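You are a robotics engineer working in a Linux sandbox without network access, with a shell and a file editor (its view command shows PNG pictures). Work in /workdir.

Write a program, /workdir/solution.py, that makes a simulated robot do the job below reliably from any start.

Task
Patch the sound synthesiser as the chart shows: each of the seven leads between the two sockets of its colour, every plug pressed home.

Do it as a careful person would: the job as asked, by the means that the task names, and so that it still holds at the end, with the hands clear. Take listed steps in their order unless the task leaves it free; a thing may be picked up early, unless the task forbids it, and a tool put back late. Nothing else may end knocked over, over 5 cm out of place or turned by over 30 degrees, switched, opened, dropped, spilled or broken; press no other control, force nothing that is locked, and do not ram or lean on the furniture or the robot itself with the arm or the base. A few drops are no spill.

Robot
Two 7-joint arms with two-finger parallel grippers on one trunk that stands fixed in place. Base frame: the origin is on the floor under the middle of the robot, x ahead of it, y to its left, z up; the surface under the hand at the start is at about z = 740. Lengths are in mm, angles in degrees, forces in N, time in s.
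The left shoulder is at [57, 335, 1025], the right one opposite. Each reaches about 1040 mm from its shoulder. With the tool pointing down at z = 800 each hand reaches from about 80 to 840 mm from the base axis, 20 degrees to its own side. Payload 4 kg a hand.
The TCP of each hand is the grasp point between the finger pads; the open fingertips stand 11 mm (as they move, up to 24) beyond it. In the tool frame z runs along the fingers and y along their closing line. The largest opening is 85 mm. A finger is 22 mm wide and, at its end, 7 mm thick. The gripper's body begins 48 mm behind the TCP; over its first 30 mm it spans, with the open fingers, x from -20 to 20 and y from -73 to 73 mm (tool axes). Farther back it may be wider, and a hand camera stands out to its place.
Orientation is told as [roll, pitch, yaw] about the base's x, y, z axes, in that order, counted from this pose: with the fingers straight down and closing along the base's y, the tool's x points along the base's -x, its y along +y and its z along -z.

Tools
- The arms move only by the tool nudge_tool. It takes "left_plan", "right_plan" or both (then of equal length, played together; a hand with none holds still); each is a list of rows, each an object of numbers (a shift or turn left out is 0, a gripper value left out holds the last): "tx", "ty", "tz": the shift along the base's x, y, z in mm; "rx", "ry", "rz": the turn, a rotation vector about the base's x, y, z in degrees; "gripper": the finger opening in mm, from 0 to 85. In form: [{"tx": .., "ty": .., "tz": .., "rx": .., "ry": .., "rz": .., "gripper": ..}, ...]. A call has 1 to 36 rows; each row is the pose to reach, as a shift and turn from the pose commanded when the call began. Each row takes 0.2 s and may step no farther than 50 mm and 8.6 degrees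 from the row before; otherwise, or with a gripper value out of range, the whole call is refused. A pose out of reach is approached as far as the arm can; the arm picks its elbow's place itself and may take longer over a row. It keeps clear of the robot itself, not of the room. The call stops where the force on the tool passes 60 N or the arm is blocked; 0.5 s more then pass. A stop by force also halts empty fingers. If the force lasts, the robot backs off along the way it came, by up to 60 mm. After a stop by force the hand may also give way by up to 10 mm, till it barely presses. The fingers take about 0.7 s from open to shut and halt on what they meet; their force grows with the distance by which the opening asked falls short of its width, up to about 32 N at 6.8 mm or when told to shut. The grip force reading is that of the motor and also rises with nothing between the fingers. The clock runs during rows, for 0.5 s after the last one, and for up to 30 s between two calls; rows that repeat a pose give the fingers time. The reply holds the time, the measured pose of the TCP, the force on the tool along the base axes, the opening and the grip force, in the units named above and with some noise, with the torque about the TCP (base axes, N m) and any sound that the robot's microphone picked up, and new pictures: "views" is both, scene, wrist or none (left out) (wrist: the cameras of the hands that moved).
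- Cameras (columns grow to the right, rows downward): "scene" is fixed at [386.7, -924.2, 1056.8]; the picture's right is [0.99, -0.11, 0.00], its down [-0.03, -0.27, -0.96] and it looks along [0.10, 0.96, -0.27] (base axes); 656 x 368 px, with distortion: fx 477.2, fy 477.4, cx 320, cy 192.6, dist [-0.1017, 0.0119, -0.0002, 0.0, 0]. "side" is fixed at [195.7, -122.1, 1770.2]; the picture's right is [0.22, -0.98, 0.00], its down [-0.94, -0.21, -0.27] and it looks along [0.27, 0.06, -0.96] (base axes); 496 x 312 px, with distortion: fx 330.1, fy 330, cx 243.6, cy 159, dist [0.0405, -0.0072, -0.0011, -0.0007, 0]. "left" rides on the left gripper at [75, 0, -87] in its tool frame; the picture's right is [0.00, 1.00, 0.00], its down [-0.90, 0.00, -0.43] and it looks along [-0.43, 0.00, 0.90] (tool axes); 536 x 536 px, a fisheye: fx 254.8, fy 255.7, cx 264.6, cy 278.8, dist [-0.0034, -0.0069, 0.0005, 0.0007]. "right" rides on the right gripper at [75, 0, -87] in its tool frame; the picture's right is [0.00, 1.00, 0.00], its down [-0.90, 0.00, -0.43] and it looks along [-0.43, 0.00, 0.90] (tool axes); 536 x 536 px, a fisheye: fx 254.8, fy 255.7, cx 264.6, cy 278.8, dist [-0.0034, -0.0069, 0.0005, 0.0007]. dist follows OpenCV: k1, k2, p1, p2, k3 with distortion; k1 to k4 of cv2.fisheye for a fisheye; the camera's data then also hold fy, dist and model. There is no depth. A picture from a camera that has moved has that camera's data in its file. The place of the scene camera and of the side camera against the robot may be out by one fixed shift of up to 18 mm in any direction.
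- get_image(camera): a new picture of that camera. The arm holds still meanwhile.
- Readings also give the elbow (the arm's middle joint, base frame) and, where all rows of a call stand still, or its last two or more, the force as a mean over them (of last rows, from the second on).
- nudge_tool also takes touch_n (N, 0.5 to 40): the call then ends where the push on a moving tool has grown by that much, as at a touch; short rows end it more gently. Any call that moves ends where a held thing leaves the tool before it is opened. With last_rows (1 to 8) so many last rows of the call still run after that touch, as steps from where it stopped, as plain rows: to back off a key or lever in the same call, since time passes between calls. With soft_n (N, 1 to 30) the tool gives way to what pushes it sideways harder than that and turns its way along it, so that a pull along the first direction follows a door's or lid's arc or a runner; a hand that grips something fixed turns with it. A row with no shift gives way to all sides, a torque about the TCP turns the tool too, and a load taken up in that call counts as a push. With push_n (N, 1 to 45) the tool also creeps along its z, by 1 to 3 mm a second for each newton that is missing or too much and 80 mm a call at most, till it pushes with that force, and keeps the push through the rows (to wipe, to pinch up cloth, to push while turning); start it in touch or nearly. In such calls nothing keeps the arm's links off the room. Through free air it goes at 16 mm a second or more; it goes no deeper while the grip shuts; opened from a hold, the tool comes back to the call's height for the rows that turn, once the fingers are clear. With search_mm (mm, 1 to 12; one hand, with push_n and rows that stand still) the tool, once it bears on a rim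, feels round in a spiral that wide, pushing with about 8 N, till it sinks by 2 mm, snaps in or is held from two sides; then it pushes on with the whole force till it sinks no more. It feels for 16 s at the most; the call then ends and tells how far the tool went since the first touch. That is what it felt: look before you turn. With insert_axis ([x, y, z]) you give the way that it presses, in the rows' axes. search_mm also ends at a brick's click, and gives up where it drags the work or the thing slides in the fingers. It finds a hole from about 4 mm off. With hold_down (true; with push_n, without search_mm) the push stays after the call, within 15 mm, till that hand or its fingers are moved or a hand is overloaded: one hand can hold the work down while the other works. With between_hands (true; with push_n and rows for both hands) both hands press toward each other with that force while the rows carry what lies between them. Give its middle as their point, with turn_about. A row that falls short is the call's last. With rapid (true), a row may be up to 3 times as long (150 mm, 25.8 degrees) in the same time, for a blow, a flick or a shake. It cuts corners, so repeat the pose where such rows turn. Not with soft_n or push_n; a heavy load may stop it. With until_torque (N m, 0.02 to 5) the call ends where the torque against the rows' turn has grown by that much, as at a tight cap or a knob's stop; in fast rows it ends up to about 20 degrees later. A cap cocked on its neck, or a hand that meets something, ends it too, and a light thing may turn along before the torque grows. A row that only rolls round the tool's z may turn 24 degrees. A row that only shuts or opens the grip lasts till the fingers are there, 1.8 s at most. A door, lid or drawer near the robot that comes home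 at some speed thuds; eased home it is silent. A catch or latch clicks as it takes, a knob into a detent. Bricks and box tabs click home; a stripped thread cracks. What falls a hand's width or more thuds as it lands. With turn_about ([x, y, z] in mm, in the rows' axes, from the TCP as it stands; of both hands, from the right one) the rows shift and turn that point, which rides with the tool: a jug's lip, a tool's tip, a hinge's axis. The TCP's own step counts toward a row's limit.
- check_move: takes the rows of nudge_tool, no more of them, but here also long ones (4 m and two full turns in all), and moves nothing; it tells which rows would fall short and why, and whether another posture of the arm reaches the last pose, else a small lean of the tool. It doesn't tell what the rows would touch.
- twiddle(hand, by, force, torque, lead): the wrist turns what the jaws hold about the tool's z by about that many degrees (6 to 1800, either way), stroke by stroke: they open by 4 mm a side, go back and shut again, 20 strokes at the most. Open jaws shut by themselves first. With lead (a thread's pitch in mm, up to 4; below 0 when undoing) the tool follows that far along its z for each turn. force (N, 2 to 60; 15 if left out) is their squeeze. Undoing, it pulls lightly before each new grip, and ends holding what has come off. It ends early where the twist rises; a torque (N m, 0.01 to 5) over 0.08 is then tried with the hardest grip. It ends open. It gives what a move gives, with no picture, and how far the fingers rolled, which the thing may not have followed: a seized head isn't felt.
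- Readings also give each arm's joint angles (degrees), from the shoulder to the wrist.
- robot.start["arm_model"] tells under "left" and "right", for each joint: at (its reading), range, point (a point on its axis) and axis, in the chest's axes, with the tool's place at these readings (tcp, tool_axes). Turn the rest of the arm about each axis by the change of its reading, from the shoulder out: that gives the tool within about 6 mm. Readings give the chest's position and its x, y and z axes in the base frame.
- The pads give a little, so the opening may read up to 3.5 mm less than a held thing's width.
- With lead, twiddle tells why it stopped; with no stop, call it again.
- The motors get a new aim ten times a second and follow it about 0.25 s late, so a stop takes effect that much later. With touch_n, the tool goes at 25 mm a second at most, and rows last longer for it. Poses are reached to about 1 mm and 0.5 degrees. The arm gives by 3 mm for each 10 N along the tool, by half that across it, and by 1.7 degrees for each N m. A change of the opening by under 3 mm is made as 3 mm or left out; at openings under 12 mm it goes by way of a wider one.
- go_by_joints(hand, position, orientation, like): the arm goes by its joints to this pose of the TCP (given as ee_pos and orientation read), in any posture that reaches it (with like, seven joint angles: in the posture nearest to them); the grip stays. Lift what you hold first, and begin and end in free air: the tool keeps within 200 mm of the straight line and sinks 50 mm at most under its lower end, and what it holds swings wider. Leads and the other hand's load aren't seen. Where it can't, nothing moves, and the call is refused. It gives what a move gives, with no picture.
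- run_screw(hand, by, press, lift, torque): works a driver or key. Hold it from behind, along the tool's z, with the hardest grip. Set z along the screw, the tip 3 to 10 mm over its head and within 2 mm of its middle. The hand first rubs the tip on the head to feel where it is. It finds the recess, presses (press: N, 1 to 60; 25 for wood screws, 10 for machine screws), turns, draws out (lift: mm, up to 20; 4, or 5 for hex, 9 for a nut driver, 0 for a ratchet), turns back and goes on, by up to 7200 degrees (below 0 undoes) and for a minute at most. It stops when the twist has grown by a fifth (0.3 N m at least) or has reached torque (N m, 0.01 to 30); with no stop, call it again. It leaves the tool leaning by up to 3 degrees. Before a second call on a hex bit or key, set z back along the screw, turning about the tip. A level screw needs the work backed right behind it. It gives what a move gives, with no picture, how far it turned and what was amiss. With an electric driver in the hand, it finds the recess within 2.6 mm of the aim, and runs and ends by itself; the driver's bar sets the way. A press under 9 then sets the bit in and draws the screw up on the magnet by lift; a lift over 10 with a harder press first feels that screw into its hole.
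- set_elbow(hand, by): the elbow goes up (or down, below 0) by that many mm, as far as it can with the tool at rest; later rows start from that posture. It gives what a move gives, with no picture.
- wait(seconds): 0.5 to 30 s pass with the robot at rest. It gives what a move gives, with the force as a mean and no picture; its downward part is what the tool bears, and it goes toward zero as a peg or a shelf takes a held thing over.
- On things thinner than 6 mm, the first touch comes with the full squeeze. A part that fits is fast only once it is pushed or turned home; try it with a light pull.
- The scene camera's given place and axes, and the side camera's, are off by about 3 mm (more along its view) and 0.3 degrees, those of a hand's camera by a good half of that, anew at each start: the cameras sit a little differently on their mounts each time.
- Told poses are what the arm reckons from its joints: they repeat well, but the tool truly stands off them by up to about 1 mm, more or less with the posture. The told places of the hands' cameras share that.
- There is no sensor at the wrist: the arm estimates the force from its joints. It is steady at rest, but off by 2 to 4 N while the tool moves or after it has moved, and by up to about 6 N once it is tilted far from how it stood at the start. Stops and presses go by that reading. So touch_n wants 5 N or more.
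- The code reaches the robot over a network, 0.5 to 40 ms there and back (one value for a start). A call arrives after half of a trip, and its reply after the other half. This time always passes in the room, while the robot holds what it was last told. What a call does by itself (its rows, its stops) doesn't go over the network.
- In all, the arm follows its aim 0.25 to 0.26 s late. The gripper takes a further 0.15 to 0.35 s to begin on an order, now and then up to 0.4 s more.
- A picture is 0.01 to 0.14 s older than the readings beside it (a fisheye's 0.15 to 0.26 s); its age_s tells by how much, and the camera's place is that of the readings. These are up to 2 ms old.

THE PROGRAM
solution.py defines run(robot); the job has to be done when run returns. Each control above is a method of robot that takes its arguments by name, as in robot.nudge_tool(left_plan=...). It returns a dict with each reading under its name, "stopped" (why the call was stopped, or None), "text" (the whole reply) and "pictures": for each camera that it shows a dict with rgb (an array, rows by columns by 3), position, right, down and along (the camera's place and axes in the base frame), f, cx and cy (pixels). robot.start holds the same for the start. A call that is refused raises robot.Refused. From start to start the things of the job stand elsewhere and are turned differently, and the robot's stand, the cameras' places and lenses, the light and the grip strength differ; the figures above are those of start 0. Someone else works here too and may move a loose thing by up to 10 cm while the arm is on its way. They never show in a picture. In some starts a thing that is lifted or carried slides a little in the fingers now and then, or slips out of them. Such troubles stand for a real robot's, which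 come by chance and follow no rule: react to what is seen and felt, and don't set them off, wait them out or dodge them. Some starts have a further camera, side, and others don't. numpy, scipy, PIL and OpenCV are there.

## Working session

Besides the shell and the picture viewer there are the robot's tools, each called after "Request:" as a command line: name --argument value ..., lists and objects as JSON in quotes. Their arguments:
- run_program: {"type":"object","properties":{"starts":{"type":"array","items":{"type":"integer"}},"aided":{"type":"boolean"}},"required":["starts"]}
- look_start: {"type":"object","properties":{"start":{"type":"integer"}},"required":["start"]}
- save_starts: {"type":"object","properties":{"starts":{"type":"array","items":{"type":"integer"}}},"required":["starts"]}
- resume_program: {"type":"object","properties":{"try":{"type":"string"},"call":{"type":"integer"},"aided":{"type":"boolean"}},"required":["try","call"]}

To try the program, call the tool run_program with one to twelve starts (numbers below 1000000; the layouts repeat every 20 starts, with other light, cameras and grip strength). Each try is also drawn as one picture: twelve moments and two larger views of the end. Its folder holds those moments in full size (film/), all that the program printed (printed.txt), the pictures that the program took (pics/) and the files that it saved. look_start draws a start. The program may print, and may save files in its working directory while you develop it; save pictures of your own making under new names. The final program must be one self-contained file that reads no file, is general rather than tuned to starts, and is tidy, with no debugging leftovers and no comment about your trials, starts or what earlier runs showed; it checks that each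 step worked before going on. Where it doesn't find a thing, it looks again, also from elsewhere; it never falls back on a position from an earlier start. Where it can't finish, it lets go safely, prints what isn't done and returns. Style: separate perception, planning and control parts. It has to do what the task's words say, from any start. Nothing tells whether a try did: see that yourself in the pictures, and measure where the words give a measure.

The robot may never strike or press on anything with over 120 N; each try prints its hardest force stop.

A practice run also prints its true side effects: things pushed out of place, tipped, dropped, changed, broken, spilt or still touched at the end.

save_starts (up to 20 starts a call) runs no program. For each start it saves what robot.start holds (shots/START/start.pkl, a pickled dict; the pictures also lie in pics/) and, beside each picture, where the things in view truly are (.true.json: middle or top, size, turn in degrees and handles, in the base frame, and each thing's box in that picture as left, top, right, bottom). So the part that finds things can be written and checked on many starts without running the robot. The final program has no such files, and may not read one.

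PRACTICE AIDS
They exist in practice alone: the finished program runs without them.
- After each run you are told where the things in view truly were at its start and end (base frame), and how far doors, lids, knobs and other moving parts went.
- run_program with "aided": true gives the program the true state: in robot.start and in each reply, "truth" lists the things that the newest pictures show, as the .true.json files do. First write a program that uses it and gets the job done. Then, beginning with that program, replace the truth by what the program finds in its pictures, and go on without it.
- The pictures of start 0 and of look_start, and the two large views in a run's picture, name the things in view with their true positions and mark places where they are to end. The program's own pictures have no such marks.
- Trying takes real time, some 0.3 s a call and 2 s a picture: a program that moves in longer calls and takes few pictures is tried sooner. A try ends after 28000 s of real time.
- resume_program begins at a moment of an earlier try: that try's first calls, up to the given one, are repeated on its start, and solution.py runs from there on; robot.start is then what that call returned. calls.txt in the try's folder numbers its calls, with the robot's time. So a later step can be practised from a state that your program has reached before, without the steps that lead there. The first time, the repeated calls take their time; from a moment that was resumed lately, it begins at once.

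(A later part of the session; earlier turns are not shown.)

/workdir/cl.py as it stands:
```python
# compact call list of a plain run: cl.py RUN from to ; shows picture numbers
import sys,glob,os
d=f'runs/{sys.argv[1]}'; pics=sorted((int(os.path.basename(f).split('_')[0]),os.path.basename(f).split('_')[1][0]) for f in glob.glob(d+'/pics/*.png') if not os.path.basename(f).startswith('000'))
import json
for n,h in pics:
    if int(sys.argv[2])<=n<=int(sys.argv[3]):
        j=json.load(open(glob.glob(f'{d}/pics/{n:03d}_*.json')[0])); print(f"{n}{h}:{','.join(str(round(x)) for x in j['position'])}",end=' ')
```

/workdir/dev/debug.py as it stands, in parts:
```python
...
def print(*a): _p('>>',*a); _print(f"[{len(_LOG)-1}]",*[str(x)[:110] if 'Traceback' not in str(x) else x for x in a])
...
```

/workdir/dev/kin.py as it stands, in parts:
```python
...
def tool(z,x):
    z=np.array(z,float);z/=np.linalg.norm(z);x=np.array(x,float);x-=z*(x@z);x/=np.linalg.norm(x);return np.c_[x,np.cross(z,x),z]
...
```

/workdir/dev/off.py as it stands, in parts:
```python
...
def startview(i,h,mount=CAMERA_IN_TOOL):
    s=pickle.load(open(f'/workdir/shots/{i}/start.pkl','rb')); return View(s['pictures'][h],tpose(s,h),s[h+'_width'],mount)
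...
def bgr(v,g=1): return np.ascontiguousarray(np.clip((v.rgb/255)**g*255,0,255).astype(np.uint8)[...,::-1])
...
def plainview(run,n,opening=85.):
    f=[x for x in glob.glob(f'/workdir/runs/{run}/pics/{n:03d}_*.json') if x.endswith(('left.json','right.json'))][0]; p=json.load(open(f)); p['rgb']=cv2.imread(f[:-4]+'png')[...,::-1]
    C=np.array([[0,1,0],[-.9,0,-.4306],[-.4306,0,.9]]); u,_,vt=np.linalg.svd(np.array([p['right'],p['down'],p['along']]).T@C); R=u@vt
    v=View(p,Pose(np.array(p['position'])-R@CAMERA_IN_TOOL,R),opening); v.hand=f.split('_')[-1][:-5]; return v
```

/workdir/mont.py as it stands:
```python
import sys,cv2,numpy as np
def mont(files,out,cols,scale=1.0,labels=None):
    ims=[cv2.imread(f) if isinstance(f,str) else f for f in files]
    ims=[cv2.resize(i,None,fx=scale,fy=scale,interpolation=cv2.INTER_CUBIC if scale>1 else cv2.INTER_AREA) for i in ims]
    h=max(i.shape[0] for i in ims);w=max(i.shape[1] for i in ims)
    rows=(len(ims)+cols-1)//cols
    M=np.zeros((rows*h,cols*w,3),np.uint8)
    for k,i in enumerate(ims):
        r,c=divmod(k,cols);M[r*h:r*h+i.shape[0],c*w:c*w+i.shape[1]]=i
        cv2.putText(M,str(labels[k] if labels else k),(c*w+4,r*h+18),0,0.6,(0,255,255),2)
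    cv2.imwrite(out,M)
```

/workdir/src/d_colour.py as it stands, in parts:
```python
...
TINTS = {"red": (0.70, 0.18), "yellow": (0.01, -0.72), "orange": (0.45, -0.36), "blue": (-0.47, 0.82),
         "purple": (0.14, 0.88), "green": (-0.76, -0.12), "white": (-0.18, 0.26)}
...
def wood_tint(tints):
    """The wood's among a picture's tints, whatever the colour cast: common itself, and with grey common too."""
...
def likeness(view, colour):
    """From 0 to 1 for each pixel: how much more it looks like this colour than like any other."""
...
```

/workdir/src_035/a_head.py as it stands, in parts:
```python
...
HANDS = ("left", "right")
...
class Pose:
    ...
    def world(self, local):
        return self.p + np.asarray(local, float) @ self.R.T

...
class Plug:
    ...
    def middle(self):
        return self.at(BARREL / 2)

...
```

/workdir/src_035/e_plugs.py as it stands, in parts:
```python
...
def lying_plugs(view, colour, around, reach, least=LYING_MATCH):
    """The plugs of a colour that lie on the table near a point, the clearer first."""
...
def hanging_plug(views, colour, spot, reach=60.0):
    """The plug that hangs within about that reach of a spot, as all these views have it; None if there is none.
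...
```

```bash
cd /workdir; cat > /tmp/c91.py <<'E'
exec(open('/workdir/dev/off.py').read())
run='035_start91'
N=sorted(int(os.path.basename(f).split('_')[0]) for f in glob.glob(f'runs/{run}/pics/*_right.json'))
print(N[:30])
ims=[]
for n in N[:8]:
    v=plainview(run,n)
    out={c:[(round(p.score,2)) for p in lying_plugs(v,c,v.position,320.)] for c in TINTS}
    print(n,v.position.round(),out)
E
python3 /tmp/c91.py; python3 dev/ends.py 035
```

```text
[0, 11, 14, 18, 21, 34, 36, 38, 40, 43, 45, 48, 50, 53, 55, 58, 60, 63, 65, 67, 69, 73, 102, 108, 114, 121, 125, 130, 144, 146]
0 [ 343.  190. 1189.] {'red': [0.88, 0.87], 'yellow': [], 'orange': [0.91, 0.9], 'blue': [], 'purple': [0.9, 0.89], 'green': [0.88, 0.87], 'white': [0.77]}
11 [ 442. -355. 1071.] {'red': [], 'yellow': [0.83, 0.77], 'orange': [0.81, 0.79], 'blue': [0.88, 0.87], 'purple': [], 'green': [], 'white': [0.97, 0.91]}
14 [ 372. -175. 1062.] {'red': [], 'yellow': [0.87, 0.81], 'orange': [0.9, 0.86], 'blue': [0.89, 0.89], 'purple': [0.86, 0.83], 'green': [], 'white': [0.95, 0.92]}
18 [ 562. -396. 1101.] {'red': [], 'yellow': [0.82], 'orange': [0.79], 'blue': [0.85, 0.85], 'purple': [], 'green': [], 'white': [0.81]}
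21 [ 362. -465. 1092.] {'red': [], 'yellow': [], 'orange': [], 'blue': [0.85, 0.85], 'purple': [], 'green': [], 'white': [0.85, 0.83]}
34 [ 352.  -97. 1008.] {'red': [], 'yellow': [], 'orange': [1.0, 0.98], 'blue': [], 'purple': [0.88, 0.87], 'green': [0.85, 0.81], 'white': [0.79]}
36 [ 352.  -97. 1008.] {'red': [], 'yellow': [], 'orange': [0.99, 0.98], 'blue': [], 'purple': [0.85, 0.85], 'green': [0.84, 0.8], 'white': [0.78]}
38 [ 352.  -97. 1008.] {'red': [], 'yellow': [], 'orange': [0.99, 0.98], 'blue': [], 'purple': [0.86, 0.85], 'green': [0.84, 0.82], 'white': []}
```

View /workdir/v/a.png

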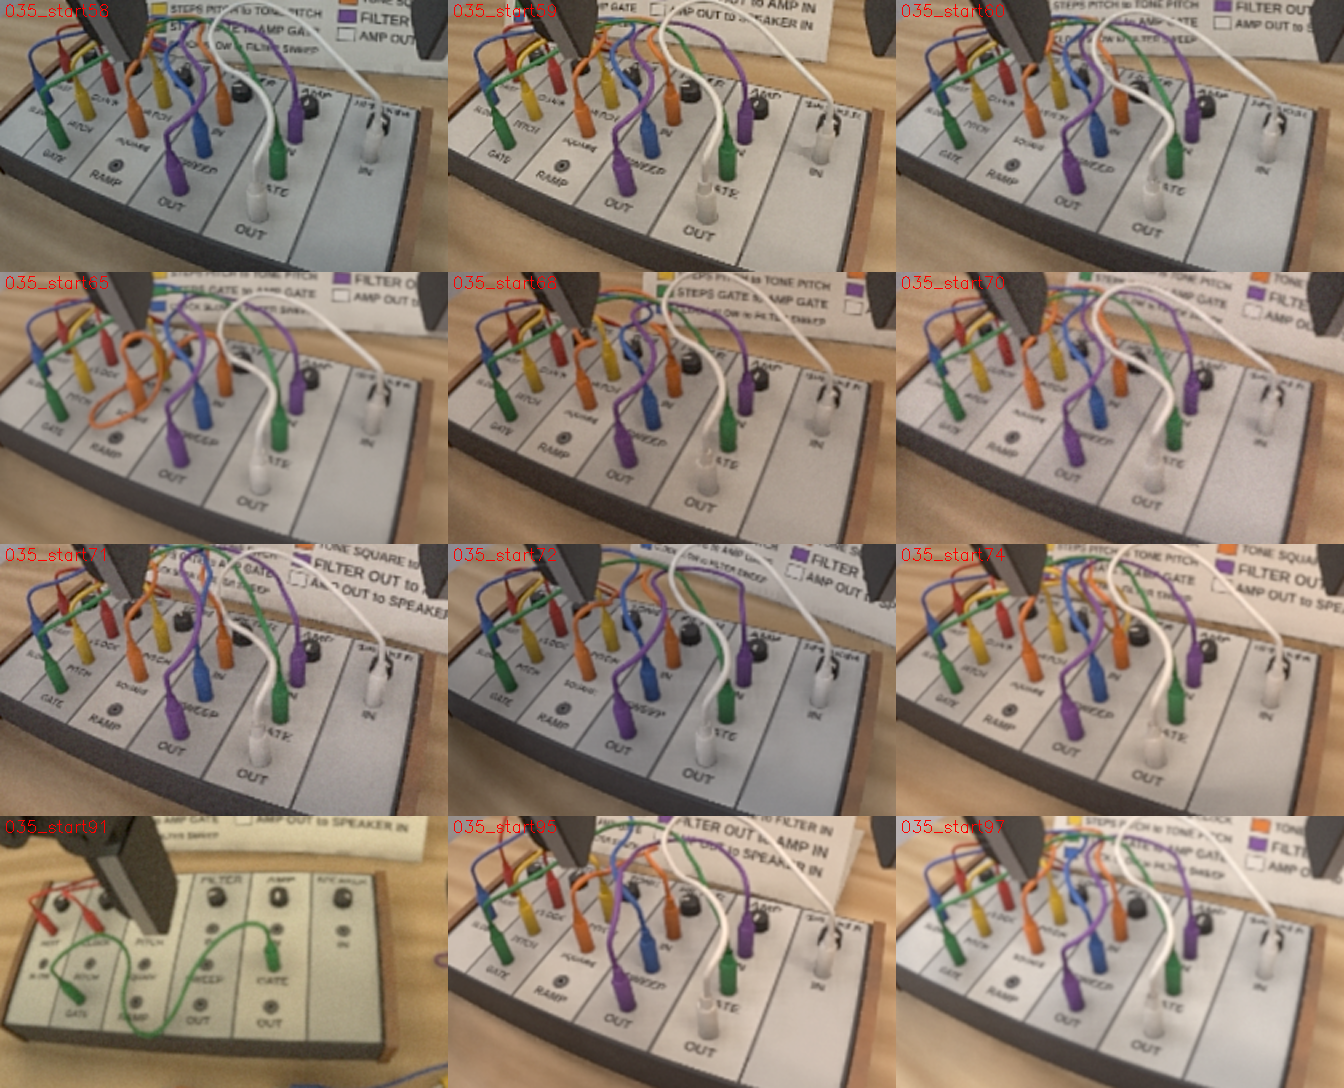

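```bash
cd /workdir; cat > /tmp/c91b.py <<'E'
exec(open('/workdir/dev/off.py').read())
run='035_start91'
for n in (34,36,38,40,43,45,48,50):
    v=plainview(run,n)
    # the spot: ahead of the tool
    best=None
    for d in (55,80):
        spot=v.tool.world((0,0,d))
        p=hanging_plug([v],'red',spot)
        print(n,d,spot.round(),None if p is None else (p.middle.round(),round(p.score,2)))
E
python3 /tmp/c91b.py
cat > /tmp/cams.py <<'E'
exec(open('/workdir/dev/off.py').read())
rows=[]
for d in sorted(glob.glob('shots/*'),key=lambda s:int(s.split('/')[1])):
    i=int(d.split('/')[1])
    if i<1000: continue
    for h in HANDS:
        v=startview(i,h)
        tint, light = v.log[..., ::2] - v.log[..., 1:2], v.light[::3, ::3]
        w=wood_tint(tint[::3, ::3][light > np.percentile(light, 80) - 0.9])
        print(i,h[0],w.round(2),int(np.percentile(v.rgb.mean(2),80)),'clip %.2f'%(v.rgb.max(2)>253).mean(),end=' | ')
    print()
E
python3 /tmp/cams.py
```

```text
34 55 [428.  24. 934.] None
34 80 [435.  36. 913.] (array([449.,  64., 903.]), 0.62)
36 55 [428.  24. 934.] None
36 80 [435.  36. 913.] None
38 55 [428.  24. 934.] None
38 80 [435.  36. 913.] (array([429.,  56., 899.]), 0.58)
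40 55 [428.  24. 934.] None
40 80 [435.  36. 913.] None
43 55 [402.  81. 909.] None
43 80 [416.  86. 889.] (array([448.,  95., 872.]), 0.81)
45 55 [403.  80. 909.] None
45 80 [416.  86. 889.] (array([446.,  94., 873.]), 0.8)
48 55 [441. -16. 972.] None
48 80 [446.  -3. 952.] None
50 55 [352.  20. 972.] None
50 80 [363.  30. 951.] None
1000 l [ 0.24 -0.36] 141 clip 0.00 | 1000 r [ 0.26 -0.36] 137 clip 0.00 | 
1001 l [ 0.22 -0.31] 104 clip 0.00 | 1001 r [ 0.23 -0.35] 97 clip 0.00 | 
1002 l [ 0.23 -0.32] 150 clip 0.00 | 1002 r [ 0.26 -0.32] 116 clip 0.00 | 
1003 l [ 0.25 -0.36] 135 clip 0.00 | 1003 r [ 0.34 -0.43] 98 clip 0.00 | 
1004 l [ 0.28 -0.37] 112 clip 0.00 | 1004 r [ 0.33 -0.41] 116 clip 0.00 | 
1005 l [ 0.31 -0.38] 135 clip 0.00 | 1005 r [ 0.3  -0.41] 115 clip 0.00 | 
1006 l [ 0.3 -0.4] 112 clip 0.00 | 1006 r [ 0.35 -0.44] 91 clip 0.00 | 
1007 l [ 0.26 -0.35] 122 clip 0.00 | 1007 r [ 0.29 -0.4 ] 139 clip 0.00 | 
1008 l [ 0.26 -0.35] 137 clip 0.00 | 1008 r [ 0.31 -0.38] 127 clip 0.00 | 
1009 l [ 0.26 -0.3 ] 112 clip 0.00 | 1009 r [ 0.24 -0.3 ] 134 clip 0.00 | 
1010 l [ 0.25 -0.33] 127 clip 0.00 | 1010 r [ 0.27 -0.35] 116 clip 0.00 | 
1011 l [ 0.28 -0.37] 120 clip 0.00 | 1011 r [ 0.27 -0.39] 86 clip 0.00 | 
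1012 l [ 0.21 -0.33] 126 clip 0.00 | 1012 r [ 0.26 -0.38] 124 clip 0.00 | 
1013 l [ 0.36 -0.38] 99 clip 0.00 | 1013 r [ 0.27 -0.33] 105 clip 0.00 | 
1014 l [ 0.24 -0.32] 132 clip 0.00 | 1014 r [ 0.28 -0.35] 130 clip 0.00 | 
1015 l [ 0.23 -0.29] 134 clip 0.00 | 1015 r [ 0.27 -0.33] 124 clip 0.00 | 
1016 l [ 0.24 -0.35] 136 clip 0.00 | 1016 r [ 0.25 -0.33] 111 clip 0.00 | 
1017 l [ 0.18 -0.32] 126 clip 0.00 | 1017 r [ 0.23 -0.36] 125 clip 0.00 | 
1018 l [ 0.23 -0.32] 124 clip 0.00 | 1018 r [ 0.29 -0.36] 96 clip 0.00 | 
1019 l [ 0.23 -0.3 ] 124 clip 0.00 | 1019 r [ 0.24 -0.35] 98 clip 0.00 | 
```

```bash
cd /workdir; cat src/f_plan.py
```

```text
# ======================================================================================
# Planning
# ======================================================================================

GRIP_SLANT = 35.0
UPRIGHT_GRIP = Plug(np.array([9.35, 0.0, 32.5]),
                    np.array([np.sin(np.radians(GRIP_SLANT)), 0.0, np.cos(np.radians(GRIP_SLANT))]))
WIDE, HANDOVER_OPENING, SOCKET_OPENING, TABLE_OPENING = 85.0, 44.0, 26.0, 21.0
SAFE_Z, HANG_Z, CARRY_Z, LIFT_Z = 900.0, 875.0, 885.0, 1170.0
HAND_GAP, HOME_HEIGHT, EMPTY_WIDTH = 45.0, 1.8, 1.0


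def _gripper_cloud():
    """Points on the outside of the nearly shut gripper and its wrist, in the tool's frame."""
    boxes = [((-11, 11), (14, 21), (24, 8, -6)), ((-14, 14), (20, 41), (-20,)), ((-20, 0, 20), (30, 64), (-48, -78)),
             ((65, 95), (0, 24), (-80, -118)), ((-55,), (0, 35), (-85, -125))]
    points = [(x, side * y, z) for xs, ys, zs in boxes for x in xs for y in ys for z in zs for side in (-1, 1)]
    points += [52.0 * heading(degrees) + z * Z for degrees in range(0, 360, 45) for z in (-130, -190, -250, -310)]
    return np.unique(np.array(points, float), axis=0)


GRIPPER_CLOUD = _gripper_cloud()


def box_distance(frame, low, high, points):
    """Distance from each point to a box in a frame; below 0 inside it."""
    local = frame.local(points)
    outside = np.maximum(np.asarray(low) - local, local - np.asarray(high))
    return np.linalg.norm(np.maximum(outside, 0.0), axis=-1) + np.minimum(outside.max(axis=-1), 0.0)


@dataclass
class Room:
    """What is known of the things on the table."""
    panel: Pose = None
    chart: Pose = None
    lying: dict = field(default_factory=dict)
    seated: dict = field(default_factory=dict)

    @property
    def table_z(self):
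        return self.panel.p[2] - PANEL_HEIGHT

    def socket(self, socket):
        return self.panel.world(socket_place(socket))

    def on_panel(self, plug):
        return plug.middle[2] > self.panel.p[2]

    def clearance(self, pose, ignore=None):
        """How far a gripper at this pose stays from the case, the knobs, the chart and the seated plugs."""
        points = pose.world(GRIPPER_CLOUD)
        gaps = [box_distance(self.panel, (CASE_FRONT, -CASE_HALF_WIDTH, -PANEL_HEIGHT),
                             (CASE_BACK, CASE_HALF_WIDTH, 2.0), points).min(),
                box_distance(self.panel, *KNOBS, points).min()]
        if self.chart:
            gaps.append(box_distance(self.chart, (-CHART_HALF_WIDTH, 0.0, -150.0),
                                     (CHART_HALF_WIDTH, CHART_LENGTH, 4.0), points).min())
        for socket in self.seated.keys() - {ignore}:
            place = socket_place(socket)
            gaps.append(box_distance(self.panel, place - (5, 5, 0), place + (5, 5, 55), points).min())
        return float(min(gaps))


class Reach:
    """An arm's joints: where it can put its tool, and in which posture."""

    NEAREST = 275.0
    USUAL = np.radians([-30.0, 40.0, -70.0, 90.0, 40.0, 75.0, 120.0])

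    def __init__(self, hand, model, chest):
        self.hand, self.side = hand, SIDE[hand]
        self.zero, self.limits = np.radians(model["at"]), np.radians(model["range"])
        self.points, self.axes = np.array(model["point"], float) + chest, unit(model["axis"])
        self.tool = Pose(np.array(model["tcp"], float) + chest, np.array(model["tool_axes"], float).T)
        self.shoulder, elbow, wrist = self.points[[1, 3, 5]]
        self.upper, self.fore = np.linalg.norm(elbow - self.shoulder), np.linalg.norm(wrist - elbow)
        self.wrist = -np.linalg.norm(wrist - self.tool.p) * Z

    def excess(self, pose):
        """How far the wrist of a pose lies out of reach; below 0 within it."""
        distance = np.linalg.norm(pose.world(self.wrist) - self.shoulder)
        return max(distance - (self.upper + self.fore - 14.0), self.NEAREST - distance)

    def leaned(self, pose, most=40.0):
        """The pose, leaned about the fingertips just enough to come within reach."""
        pivot = pose.world(FINGER_TIP * Z)
        axis = np.cross(Z, self.shoulder - pivot)
        for degrees in sorted(np.arange(-most, most + 1.0, 2.0), key=abs):
            leaning = placing(FINGER_TIP * Z, pivot, turn(axis, degrees) @ pose.R)
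            if self.excess(leaning) <= 0.0:
                return leaning
        return pose

    def pushed_out(self, pose):
        """The pose, moved ahead as far as it takes to unfold the arm."""
        while np.linalg.norm(pose.world(self.wrist) - self.shoulder) < self.NEAREST:
            pose = pose.shifted(5.0 * X)
        return pose

    def _chain(self, joints):
        link, points, axes = Pose(np.zeros(3), np.eye(3)), [], []
        for point, axis, R in zip(self.points, self.axes, Rotation.from_rotvec(self.axes * (joints - self.zero)[:, None]).as_matrix()):
            points.append(link.world(point))
            axes.append(link.R @ axis)
            link = Pose(link.world(point - R @ point), link.R @ R)
        return Pose(link.world(self.tool.p), link.R @ self.tool.R), np.array(points), np.array(axes)

    def _solve(self, joints, pose, elbow=None):
        """Joints for a pose by the least motion, as the robot's own control has it, and the error left."""
        for _ in range(40):
            tool, points, axes = self._chain(joints)
            error = np.r_[(pose.p - tool.p) / 300.0, Rotation.from_matrix(pose.R @ tool.R.T).as_rotvec()]
            slopes = np.r_[np.cross(axes, tool.p - points).T / 300.0, axes.T]
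            left = np.linalg.norm(error)
            if elbow is not None:
                error = np.r_[error, (elbow - points[3]) / 600.0]
                slopes = np.r_[slopes, (np.cross(axes, points[3] - points) * (np.arange(7) < 3)[:, None]).T / 600.0]
            if np.linalg.norm(error) < (0.003 if elbow is None else 0.02):
                break
            error *= min(1.0, 0.3 / np.linalg.norm(error))
            for _ in range(2):
                step = np.linalg.solve(slopes.T @ slopes + 0.001 * np.eye(7), slopes.T @ error)
                slopes = slopes * ((joints + step > self.limits[:, 0]) & (joints + step < self.limits[:, 1]))
            joints = np.clip(joints + step, *self.limits.T)
        return joints, left

    def posture(self, pose, swivel):
        """Joints for a pose with the elbow swung out to the arm's own side by so many degrees."""
        line = pose.world(self.wrist) - self.shoulder
        distance = np.linalg.norm(line)
        along = min((self.upper ** 2 - self.fore ** 2 + distance ** 2) / (2 * distance), self.upper)
        outward = turn(line, -self.side * swivel) @ unit(np.cross(np.cross(line, Z), line))
        joints = self.USUAL.copy()
        joints[6] -= np.radians(self.side * tool_yaw(self.hand, pose.R))
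        return self._solve(joints, pose, self.shoulder + along * unit(line) + np.sqrt(self.upper ** 2 - along ** 2) * outward)

    def better_posture(self, joints, poses):
        """A posture at the first pose that follows the others more easily than this one, if that is called for."""
        ease = self._ease(joints, poses)
        if ease > 6.0:
            return None
        postures = [self.posture(poses[0], swivel)[0] for swivel in (45.0, 30.0, 60.0, 75.0)]
        eases = [min(self._ease(posture, poses), 15.0) for posture in postures]
        return postures[int(np.argmax(eases))] if max(eases) > ease + 4.0 else None

    def follows(self, joints, poses):
        """Whether the tool can follow these poses from a posture."""
        for pose in poses:
            joints, error = self._solve(joints, pose)
            if error > 0.01:
                return False
        return True

    def _ease(self, joints, poses):
        """How many degrees a posture has to spare, at the worst, as the tool follows these poses."""
        worst = np.inf
        for pose in poses:
            joints, error = self._solve(joints, pose)
            q = np.degrees(joints)
            worst = min(worst, q[1] - 8.0, 150.0 - abs(q[0]), 160.0 - abs(q[2]), q[4] + 25.0, q[5] - 8.0,
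                        122.0 - q[5], q[6] + 110.0, 30.0 - 1500.0 * error)
        return worst


def tool_yaw(hand, R):
    """The tool's yaw, within the turn that the hand's last joint can follow."""
    return SIDE[hand] * ((SIDE[hand] * (bearing(R[:, 1]) - 90.0) + 110.0) % 360.0 - 110.0)


def between(hand, start, end, share):
    """A pose on the way between two, yawing the way round that the wrist allows."""
    first, last = tool_yaw(hand, start.R), tool_yaw(hand, end.R)
    level = Pose(start.p, turn(Z, -first) @ start.R).blend(Pose(end.p, turn(Z, -last) @ end.R), share)
    return Pose(level.p, turn(Z, first + share * (last - first)) @ level.R)


def patch_order(patch):
    """The colours in an order that fills each column from the back, away from the hand."""
    left, order = dict(patch), []

    def hindered(colour):
        return sum(column == other_column and row > other_row for column, row in left[colour]
                   for other, sockets in left.items() if other != colour for other_column, other_row in sockets)

    while left:
        order.append(min(left, key=hindered))
        del left[order[-1]]
    return order


def park_pose(hand, busy=np.zeros(3)):
    """Where an idle hand waits, well to its own side of the place at which the other is busy."""
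    return Pose(np.array([430.0, SIDE[hand] * max(300.0, SIDE[hand] * busy[1] + 260.0), 980.0]), attitude(0.0, -10.0))


def survey_poses(room, hand):
    """Poses from which the hand's camera looks down on its half of the table."""
    side, middle = SIDE[hand], room.panel.p
    places = [(-10.0, 290.0, 200.0), (-80.0, 110.0, 190.0), (110.0, 330.0, 230.0), (-90.0, 400.0, 220.0)]
    return [Pose(middle + (x, side * y, z), TOOL_DOWN) for x, y, z in places]


def chart_view(room, hand, attempt):
    side = SIDE[hand]
    return Pose(room.panel.world((-40.0 - 20.0 * attempt, side * 50.0 * attempt, 290.0 + 10.0 * attempt)),
                attitude(bearing(room.panel.R[:, 0]) - side * 8.0 * attempt, -40.0))


@dataclass
class Pick:
    hand: str
    plug: Plug
    pose: Pose
    merit: float


def table_grasp(room, reach, plug, R):
    """The pose, with about these axes, that has the fingers round a lying plug and just off what it lies on."""
    pose = reach.leaned(placing((FINGER_TIP - 4.0) * Z, plug.at(14.0), R), most=20.0)
    tips = pose.world([(x, y, FINGER_TIP) for x in (-11.0, 11.0) for y in (-12.0, 12.0)])
    floor = room.panel.p[2] if room.on_panel(plug) else room.table_z
    return pose.shifted((floor + 1.0 - tips[:, 2].min()) * Z)


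def table_grasps(room, reach, plug):
    """Grasps from above on a lying plug's barrel, leaning only if there is no room otherwise, with their merits."""
    for half_turn in (0.0, 180.0):
        yaw = (reach.side * bearing(plug.axis) + half_turn + 35.0) % 360.0 - 35.0
        if yaw > 215.0:
            continue
        for axis, lean in ((X, 0.0), (X, 11.0), (X, -11.0), (Y, 18.0), (Y, -18.0)):
            pose = table_grasp(room, reach, plug, attitude(reach.side * yaw, 0.0) @ turn(axis, lean))
            room_to_spare = min(room.clearance(pose.backed(back)) for back in (8.0 * room.on_panel(plug), 40.0, 80.0))
            if reach.excess(pose) <= 2.0 and room_to_spare > 2.0:
                backwards = plug.axis @ pose.R[:, 0] < 0.0
                yield pose, (min(room_to_spare, 20.0) - 0.6 * angle_between(pose.R[:, 2], -Z) - 0.02 * abs(yaw - 60.0)
                             - 20.0 * backwards)
                break


def loop_gets_in_the_way(hand, pose, plug, plugs):
    """Whether a lead taken like this will arch over the free sockets, instead of lying back over the knobs.

    The cord keeps the curl that it has on the table, and the hand-overs turn that curl in a fixed way.
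    """
    curl = sum(other.at(70.0) - plug.at(70.0) for other in plugs)
    return SIDE[hand] * curl @ pose.R[:, 1] > 0.0


def choose_pick(room, reaches, plugs, hands=HANDS, turned_like=None):
    """The best grasp on any of these plugs of one lead; None if there is none."""
    picks = [Pick(hand, plug, pose, merit + 20.0 * plug.score - 0.1 * max(0.0, 40.0 - SIDE[hand] * plug.middle[1])
                  - 35.0 * loop_gets_in_the_way(hand, pose, plug, plugs))
             for plug in plugs for hand in hands for pose, merit in table_grasps(room, reaches[hand], plug)
             if turned_like is None or pose.gap(turned_like)[1] < 25.0]
    return max(picks, key=lambda choice: choice.merit, default=None)


def look_down_pose(room, reach, hand, grasp):
    """A pose that has the camera over a grasp's plug and its neighbours."""
    for ahead in (45.0, 20.0, 0.0, -30.0):
        pose = reach.leaned(grasp.backed(130.0).shifted(ahead * heading(tool_yaw(hand, grasp.R))))
        if room.clearance(pose) > 25.0:
            break
    return pose


def lifting_poses(room, reach, start):
    """Poses that lift a lead straight up till it hangs free, drawing in where the arm's reach ends."""
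    poses = []
    for z in (start.p[2] + 110.0, 1010.0, LIFT_Z):
        pose = Pose(np.r_[start.p[:2], z], start.R)
        while reach.excess(reach.leaned(pose, 24.0)) > 0.0 and pose.p[0] > 450.0:
            pose = pose.shifted(-10.0 * X)
        poses.append(reach.leaned(pose))
    return poses


def laying_poses(room, reach, grip):
    """Poses that lay a hanging lead out straight on the table, beside the synthesiser's front corner."""
    yaw = bearing(room.panel.R[:, 0])
    near, far = (room.panel.world((x, reach.side * 265.0, -PANEL_HEIGHT)) for x in (-110.0, 70.0))
    return [reach.leaned(placing(grip.middle, place, attitude(yaw, 0.0)))
            for place in (far + 400.0 * Z, far + 330.0 * Z, (near + far) / 2 + 230.0 * Z, near + 30.0 * Z)]


def is_home(height):
    return height is not None and height < HOME_HEIGHT


def on_barrel(width):
    """Whether fingers that shut to this width have a plug's barrel between them."""
    return 9.5 < width < 12.8


def search_steps(depth):
    """Steps along the line of sight by which to look for a socket that the pin has missed.

    The camera can't tell how far off the tip is; a pin that lands early is farther off than was thought.
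    """
    return list(np.diff((0.0, 3.0, 1.5, 4.5, -1.5, 1.0) if depth < -0.5 else (0.0, 1.5, -1.5, 3.0, -3.0, 0.5)))


def moved_along_sight(grip, camera, farther):
    return Plug(grip.shoulder + farther * unit(grip.tip - camera), grip.axis)


def upright(grip, shoulder, yaw):
    """The tool pose that has a held plug's shoulder at a place, with its pin straight down."""
    return placing(grip.shoulder, shoulder, attitude(yaw, -float(np.clip(grip_slant(grip), 15.0, 50.0))))


def fit_to_insert(grip):
    """Whether a plug held like this can go home before the pads meet the panel, and is held firmly."""
    corner = np.array([FINGER_HALF_WIDTH, 0.0, FINGER_TIP])
    barrel = np.array([grip.at(behind) for behind in np.arange(0.5, BARREL, 1.0)])
    in_pads = ((np.abs(barrel[:, 0]) < FINGER_HALF_WIDTH) & (barrel[:, 2] < FINGER_TIP)).sum()
    return 22.0 < grip_slant(grip) < 48.0 and (grip.shoulder - corner) @ grip.axis > 2.0 and in_pads >= 8


def hang_spot(room, receiver, attempt):
    """Where a free plug should hang for a hand, so that bare table lies behind it in the pictures."""
    aside = np.clip(room.panel.p[1] - SIDE[receiver] * 170.0, -290.0, 290.0) + SIDE[receiver] * (0.0, 30.0, -20.0)[attempt % 3]
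    return np.array([np.clip(room.panel.p[0] - 90.0, 400.0, 480.0), aside, HANG_Z])


def hang_pose(holder, grip, spot, attempt):
    """The holder's pose that lets the middle of the lead's free plug hang at a spot, turned anew for each attempt."""
    R = attitude(-SIDE[holder] * (50.0, 22.0, 36.0)[attempt % 3], -15.0)
    cord = -R @ grip.axis
    hanging = 35.0 * unit(cord * [1.0, 1.0, 0.0]) - (CORD_LENGTH - grip.inset + 5.0 - 45.0 * ((1.0 + cord[2]) / 2) ** 3) * Z
    return placing(grip.at(BARREL + RELIEF), spot + (BARREL / 2 + RELIEF) * Z - hanging, R)


def release_pose(reach, grip, spot, holder):
    """Where a hand lets go of a plug that is to hang at a spot: the cord nearly straight, for it keeps its bends."""
    for pitch, swing in itertools.product((58.0, 48.0, 38.0), (45.0, 58.0, 70.0)):
        R = attitude(-reach.side * swing, -float(np.clip(grip_slant(grip), 20.0, pitch)))
        cord = -R @ grip.axis
        slack = 22.0 + 50.0 * ((1.0 - cord[2]) / 2)
        pose = placing(grip.middle, spot - 35.0 * cord * [1.0, 1.0, 0.0] + slack * Z, R)
        if reach.excess(pose) < -5.0:
            break
    while hand_gap(pose, holder) < HAND_GAP + 15.0:
        pose = pose.shifted((0.0, reach.side * 10.0, 1.0))
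    return pose


def cord_release_pose(hand, pose, holder):
    """Where a hand lets go of the cord that runs up to it from the holder: slack, and well beside the holder."""
    return Pose(holder.p + 0.85 * pose.gap(holder)[0] * unit((0.2, SIDE[hand], 0.2)), attitude(-SIDE[hand] * 15.0, -15.0))


def look_at_hanging(receiver, middle, way, yaw, back, up):
    """A pose that has the hand so far back from a hanging plug and above it; way and yaw count from its own side."""
    return upright(UPRIGHT_GRIP, middle - back * heading(-SIDE[receiver] * way) + up * Z, -SIDE[receiver] * yaw)


def side_look(receiver, middle):
    """A pose for the first look at a hanging plug, well off the way the hand will come."""
    return look_at_hanging(receiver, middle, 78.0, 58.0, 100.0, 72.0)


def front_look(receiver, middle):
    """A pose for the second look at a hanging plug, from where the hand will come."""
    return look_at_hanging(receiver, middle, 24.0, 24.0, 72.0, 52.0)


def far_looks(receiver, spot):
    """Poses that have all round a spot in view, and keep clear of a cord that hangs off it."""
    return [look_at_hanging(receiver, spot, way, yaw, 140.0, 110.0) for way, yaw in ((88.0, 68.0), (45.0, 45.0))]


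def air_grasps(reach, plug, holder):
    """Tool poses that take a hanging plug nearly in the upright grip, clear of the holder's pose; the best first.

    The hand comes from where the plug doesn't lean towards it, for a more upright hand pushes the cord aside.
    """
    def grasp(swing, roll_share):
        yaw = -reach.side * swing
        roll = np.degrees(np.arctan2(plug.axis @ heading(yaw + 90.0), -plug.axis[2]))
        followed = roll_share * np.clip(roll, -25.0, 25.0)
        R = turn(heading(yaw), followed) @ attitude(yaw, -GRIP_SLANT)
        lean = grip_slant(plug.seen_from(Pose(plug.middle, R))) - GRIP_SLANT
        pitched = np.clip(lean, -18.0, max(lean - 11.0, -1.0))
        pose = placing(UPRIGHT_GRIP.middle, plug.middle, R @ turn(Y, pitched))
        return pose, (0.5 * abs(roll - followed) + 0.1 * abs(followed) + 0.6 * abs(lean - pitched) + 3.0 * max(pitched, 0.0)
                      + 0.05 * abs(swing - 36.0) + max(HAND_GAP - hand_gap(pose, holder), 0.0) + max(reach.excess(pose), 0.0))

    options = itertools.product(np.arange(-6.0, 79.0, 6.0), (1.0, 0.5, 0.0))
    return [pose for pose, _ in sorted((grasp(*option) for option in options), key=lambda choice: choice[1])]


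def socket_yaw(room, reach, grip, socket):
    """The yaw from which a hand reaches a socket and best keeps off the plugs around it."""
    yaws = bearing(room.panel.R[:, 0]) - reach.side * np.arange(-36.0, 37.0, 6.0)

    def merit(yaw):
        pose = upright(grip, room.socket(socket), yaw)
        return (min(room.clearance(pose.shifted(20.0 * Z), socket), 12.0) - 0.1 * abs(yaw + reach.side * 18.0)
                - 0.3 * max(reach.excess(pose), 0.0))

    return max(yaws, key=merit)


def pressing_way(reach, pose):
    """Down, and a little towards the shoulder, for the arm gives outwards under a load."""
    return unit(np.tan(np.radians(10.0)) * unit((reach.shoulder - pose.p) * [1.0, 1.0, 0.0]) - Z)


def sweeping_poses(room, centre, socket, sense):
    """A widening spiral about a pose over a socket, drawn in where the gripper would meet something."""
    least = min(room.clearance(centre, socket), 3.0)
    poses = []
    for degrees in np.arange(0.0, 841.0, 40.0):
        offset = room.panel.R @ (min(0.3 + degrees / 700.0, 1.0) * heading(sense * degrees) * (12.0, 18.0, 0.0))
        while room.clearance(centre.shifted(offset), socket) < least - 0.5:
            offset = 0.8 * offset
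        poses.append(centre.shifted(offset))
    return [centre] + poses + [centre]


def waiting_pose(room, reach, grip, socket, yaw):
    """Where a hand holds its plug while the other, at this yaw, works at a socket."""
    away = np.clip(-reach.side * yaw + 45.0, 25.0, 70.0)
    place = room.socket(socket) + (-10.0, reach.side * 185.0, 0.0)
    return reach.pushed_out(upright(grip, np.r_[place[:2], CARRY_Z], -reach.side * away))


def inspection_poses(room, hand):
    """Poses from which the hand's camera sees the fronts of the seated plugs."""
    return [Pose(room.panel.world((x, SIDE[hand] * y, z)), attitude(bearing(room.panel.R[:, 0]) - SIDE[hand] * swing, pitch))
            for x, y, z, swing, pitch in ((-60.0, 105.0, 150.0, 20.0, -22.0), (-45.0, 165.0, 125.0, 22.0, -30.0))]


def _way_round(room, reach, hand, start, end):
    """Three poses to pass through between two others, over the seated plugs and clear of the chart."""
    def lifted(pose):
        return pose if pose.p[2] >= SAFE_Z else reach.leaned(pose.shifted((SAFE_Z - pose.p[2]) * Z))

    if np.linalg.norm((end.p - start.p)[:2]) < 15.0:
        return start, between(hand, start, end, 0.5), end
    wanted = min(15.0, room.clearance(lifted(start)) - 2.0, room.clearance(lifted(end)) - 2.0)
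    stops = [lifted(start), lifted(end)]
    for back in (0.0, 60.0, 120.0, 180.0):
        corner = between(hand, *stops, 0.5)
        corner = Pose(np.array([corner.p[0] - back, corner.p[1], corner.p[2]]), corner.R)
        way = [between(hand, a, b, share) for a, b in ((stops[0], corner), (corner, stops[1])) for share in (0.2, 0.4, 0.6, 0.8, 1.0)]
        if min(room.clearance(pose) for pose in way) >= wanted:
            break
    return stops[0], corner, stops[1]


def hand_gap(left, right):
    return float(np.linalg.norm(left.world(GRIPPER_CLOUD)[:, None] - right.world(GRIPPER_CLOUD), axis=2).min())


def _stretched(legs, grips):
    """The legs, spread sideways so that a cord between the hands doesn't slacken and hook on a gripper."""
    def chord(poses):
        left, right = (poses[hand].world(grips[hand].at(BARREL + RELIEF + 25.0)) for hand in HANDS)
        return left - right

    def spread(poses):
        x, y, z = chord(poses)
        lacking = np.sqrt(least ** 2 - x ** 2 - z ** 2) - y if np.linalg.norm((x, y, z)) < least - 1.0 else 0.0
        return {hand: pose.shifted(SIDE[hand] * lacking / 2 * Y) for hand, pose in poses.items()}

    least = min(205.0, max(np.linalg.norm(chord(legs[0])), np.linalg.norm(chord(legs[-1]))))
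    return legs[:1] + [spread(poses) for poses in legs[1:-1]] + legs[-1:]


def route(room, reaches, starts, ends, grips):
    """Legs that take the hands to their ends, clear of the room and of each other."""
    def passing(shares):
        return [{hand: between(hand, a[hand], b[hand], share) for hand in HANDS} for a, b in (legs[:2], legs[1:]) for share in shares]

    ways = {hand: _way_round(room, reaches[hand], hand, starts[hand], ends[hand]) if hand in ends else (starts[hand],) * 3
            for hand in HANDS}
    legs = [{hand: ways[hand][k] for hand in HANDS} for k in range(3)]
    wanted = min(60.0, hand_gap(**legs[0]) - 2.0, hand_gap(**legs[2]) - 2.0)
    if min(hand_gap(**poses) for poses in passing((0.25, 0.5, 0.75, 1.0))) < wanted:
        spread = max(0.0, 215.0 - (legs[1]["left"].p[1] - legs[1]["right"].p[1])) / len(ends)
        legs[1] = {hand: pose.shifted(SIDE[hand] * spread * Y * (hand in ends)) for hand, pose in legs[1].items()}
    if len(grips) == len(ends) == 2:
        legs = _stretched(legs[:1] + passing((0.3, 0.65, 1.0)), grips)
    return [{hand: leg[hand] for hand in ends} for leg in legs] + [ends]


def eased(steps, ramp=6):
    """Steps along the same way that gather and lose speed over about one swing of a hanging lead."""
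    places = np.convolve(np.ones(len(steps) - 1), np.ones(ramp) / ramp).cumsum() if len(steps) > 1 else [0.0]
    indices = [min(int(place), max(len(steps) - 2, 0)) for place in places]
    return [{hand: between(hand, pose, steps[min(k + 1, len(steps) - 1)][hand], place - k) for hand, pose in steps[k].items()}
            for k, place in zip(indices, places)]
```

```bash
cd /workdir; cat > /tmp/c91c.py <<'E'
exec(open('/workdir/dev/off.py').read())
run='035_start91'
ims=[];ls=[]
for n in (34,43,102):
    v=plainview(run,n)
    ims.append(bgr(v,0.8)); ls.append(cv2.cvtColor((likeness(v,'red')*255).astype(np.uint8),cv2.COLOR_GRAY2BGR))
cv2.imwrite('v/a.png',np.vstack([np.hstack(ims),np.hstack(ls)]))
E
python3 /tmp/c91c.py
```

```text
(no output)
```

View /workdir/v/a.png

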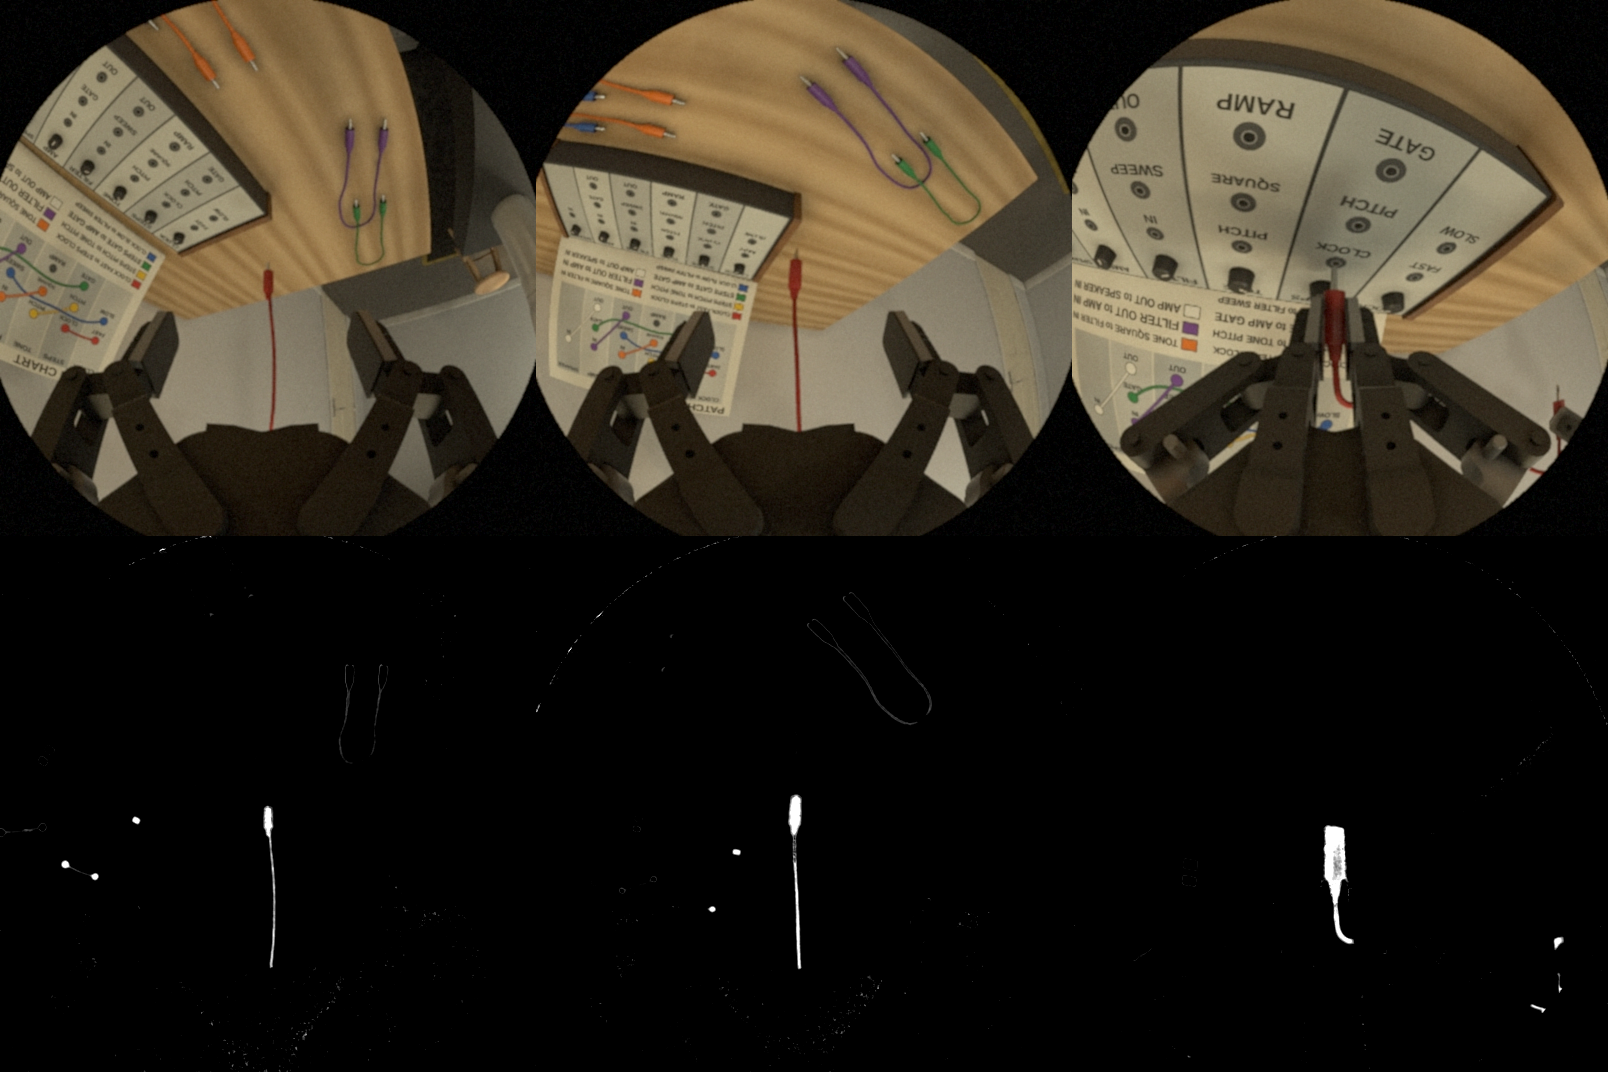

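```bash
cd /workdir; cat runs/035_start65/printed.txt | head; python3 cl.py 035_start65 205 260 | cut -c1-220
```

```text
orange lead: a plug doesn't snap home, so it is put in again
All seven leads are patched.
206r:322,-136,1007 208r:236,-17,983 210r:236,-17,983 214r:401,-69,919 216r:410,-178,852 223r:378,-189,866 226l:376,-42,843 233l:374,-44,844 240l:375,-46,845 253l:338,-33,855 
```

```bash
cd /workdir; sed -n 224,256p runs/035_start65/calls.txt | cut -c1-260; cat dev/calls.py | head -30
```

```text
224 307.5 s nudge_tool
225 310.0 s nudge_tool
226 310.7 s nudge_tool
227 312.1 s nudge_tool
228 313.8 s nudge_tool
229 315.3 s nudge_tool
230 315.4 s get_image
231 316.3 s nudge_tool
232 317.0 s nudge_tool
233 317.8 s nudge_tool
234 320.1 s nudge_tool
235 321.4 s nudge_tool
236 327.3 s nudge_tool
237 327.4 s get_image
238 328.3 s nudge_tool
239 330.6 s nudge_tool
240 333.1 s nudge_tool
241 333.8 s nudge_tool
242 335.4 s nudge_tool
243 336.5 s nudge_tool
244 336.5 s get_image
245 340.4 s nudge_tool
246 340.4 s get_image
247 342.7 s nudge_tool
248 342.7 s get_image
249 343.6 s nudge_tool
250 345.2 s nudge_tool
251 346.3 s nudge_tool
252 349.4 s nudge_tool
253 356.2 s nudge_tool
254 356.2 s get_image
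255 357.2 s wait
256 357.3 s get_image
exec(open('/workdir/dev/off.py').read())
np.set_printoptions(precision=0)
log,view=load(sys.argv[1]); col=sys.argv[4]
for i in range(int(sys.argv[2]),int(sys.argv[3])+1):
    n,k,o=log[i]
    t=[(x['centre'],x['tilt']) for x in o.get('truth',[]) if x['name']==col+' plug']
    if 'left_ee_pos' in o:
        print(i,n[:5],{a[0]:len(b) for a,b in k.items() if 'plan' in a},'L',np.array(o['left_ee_pos']),np.array(o['left_orientation']),o['left_width'],'R',np.array(o['right_ee_pos']),np.array(o['right_orientation']),o['right_width'],t)
    else: print(i,n,t)
```

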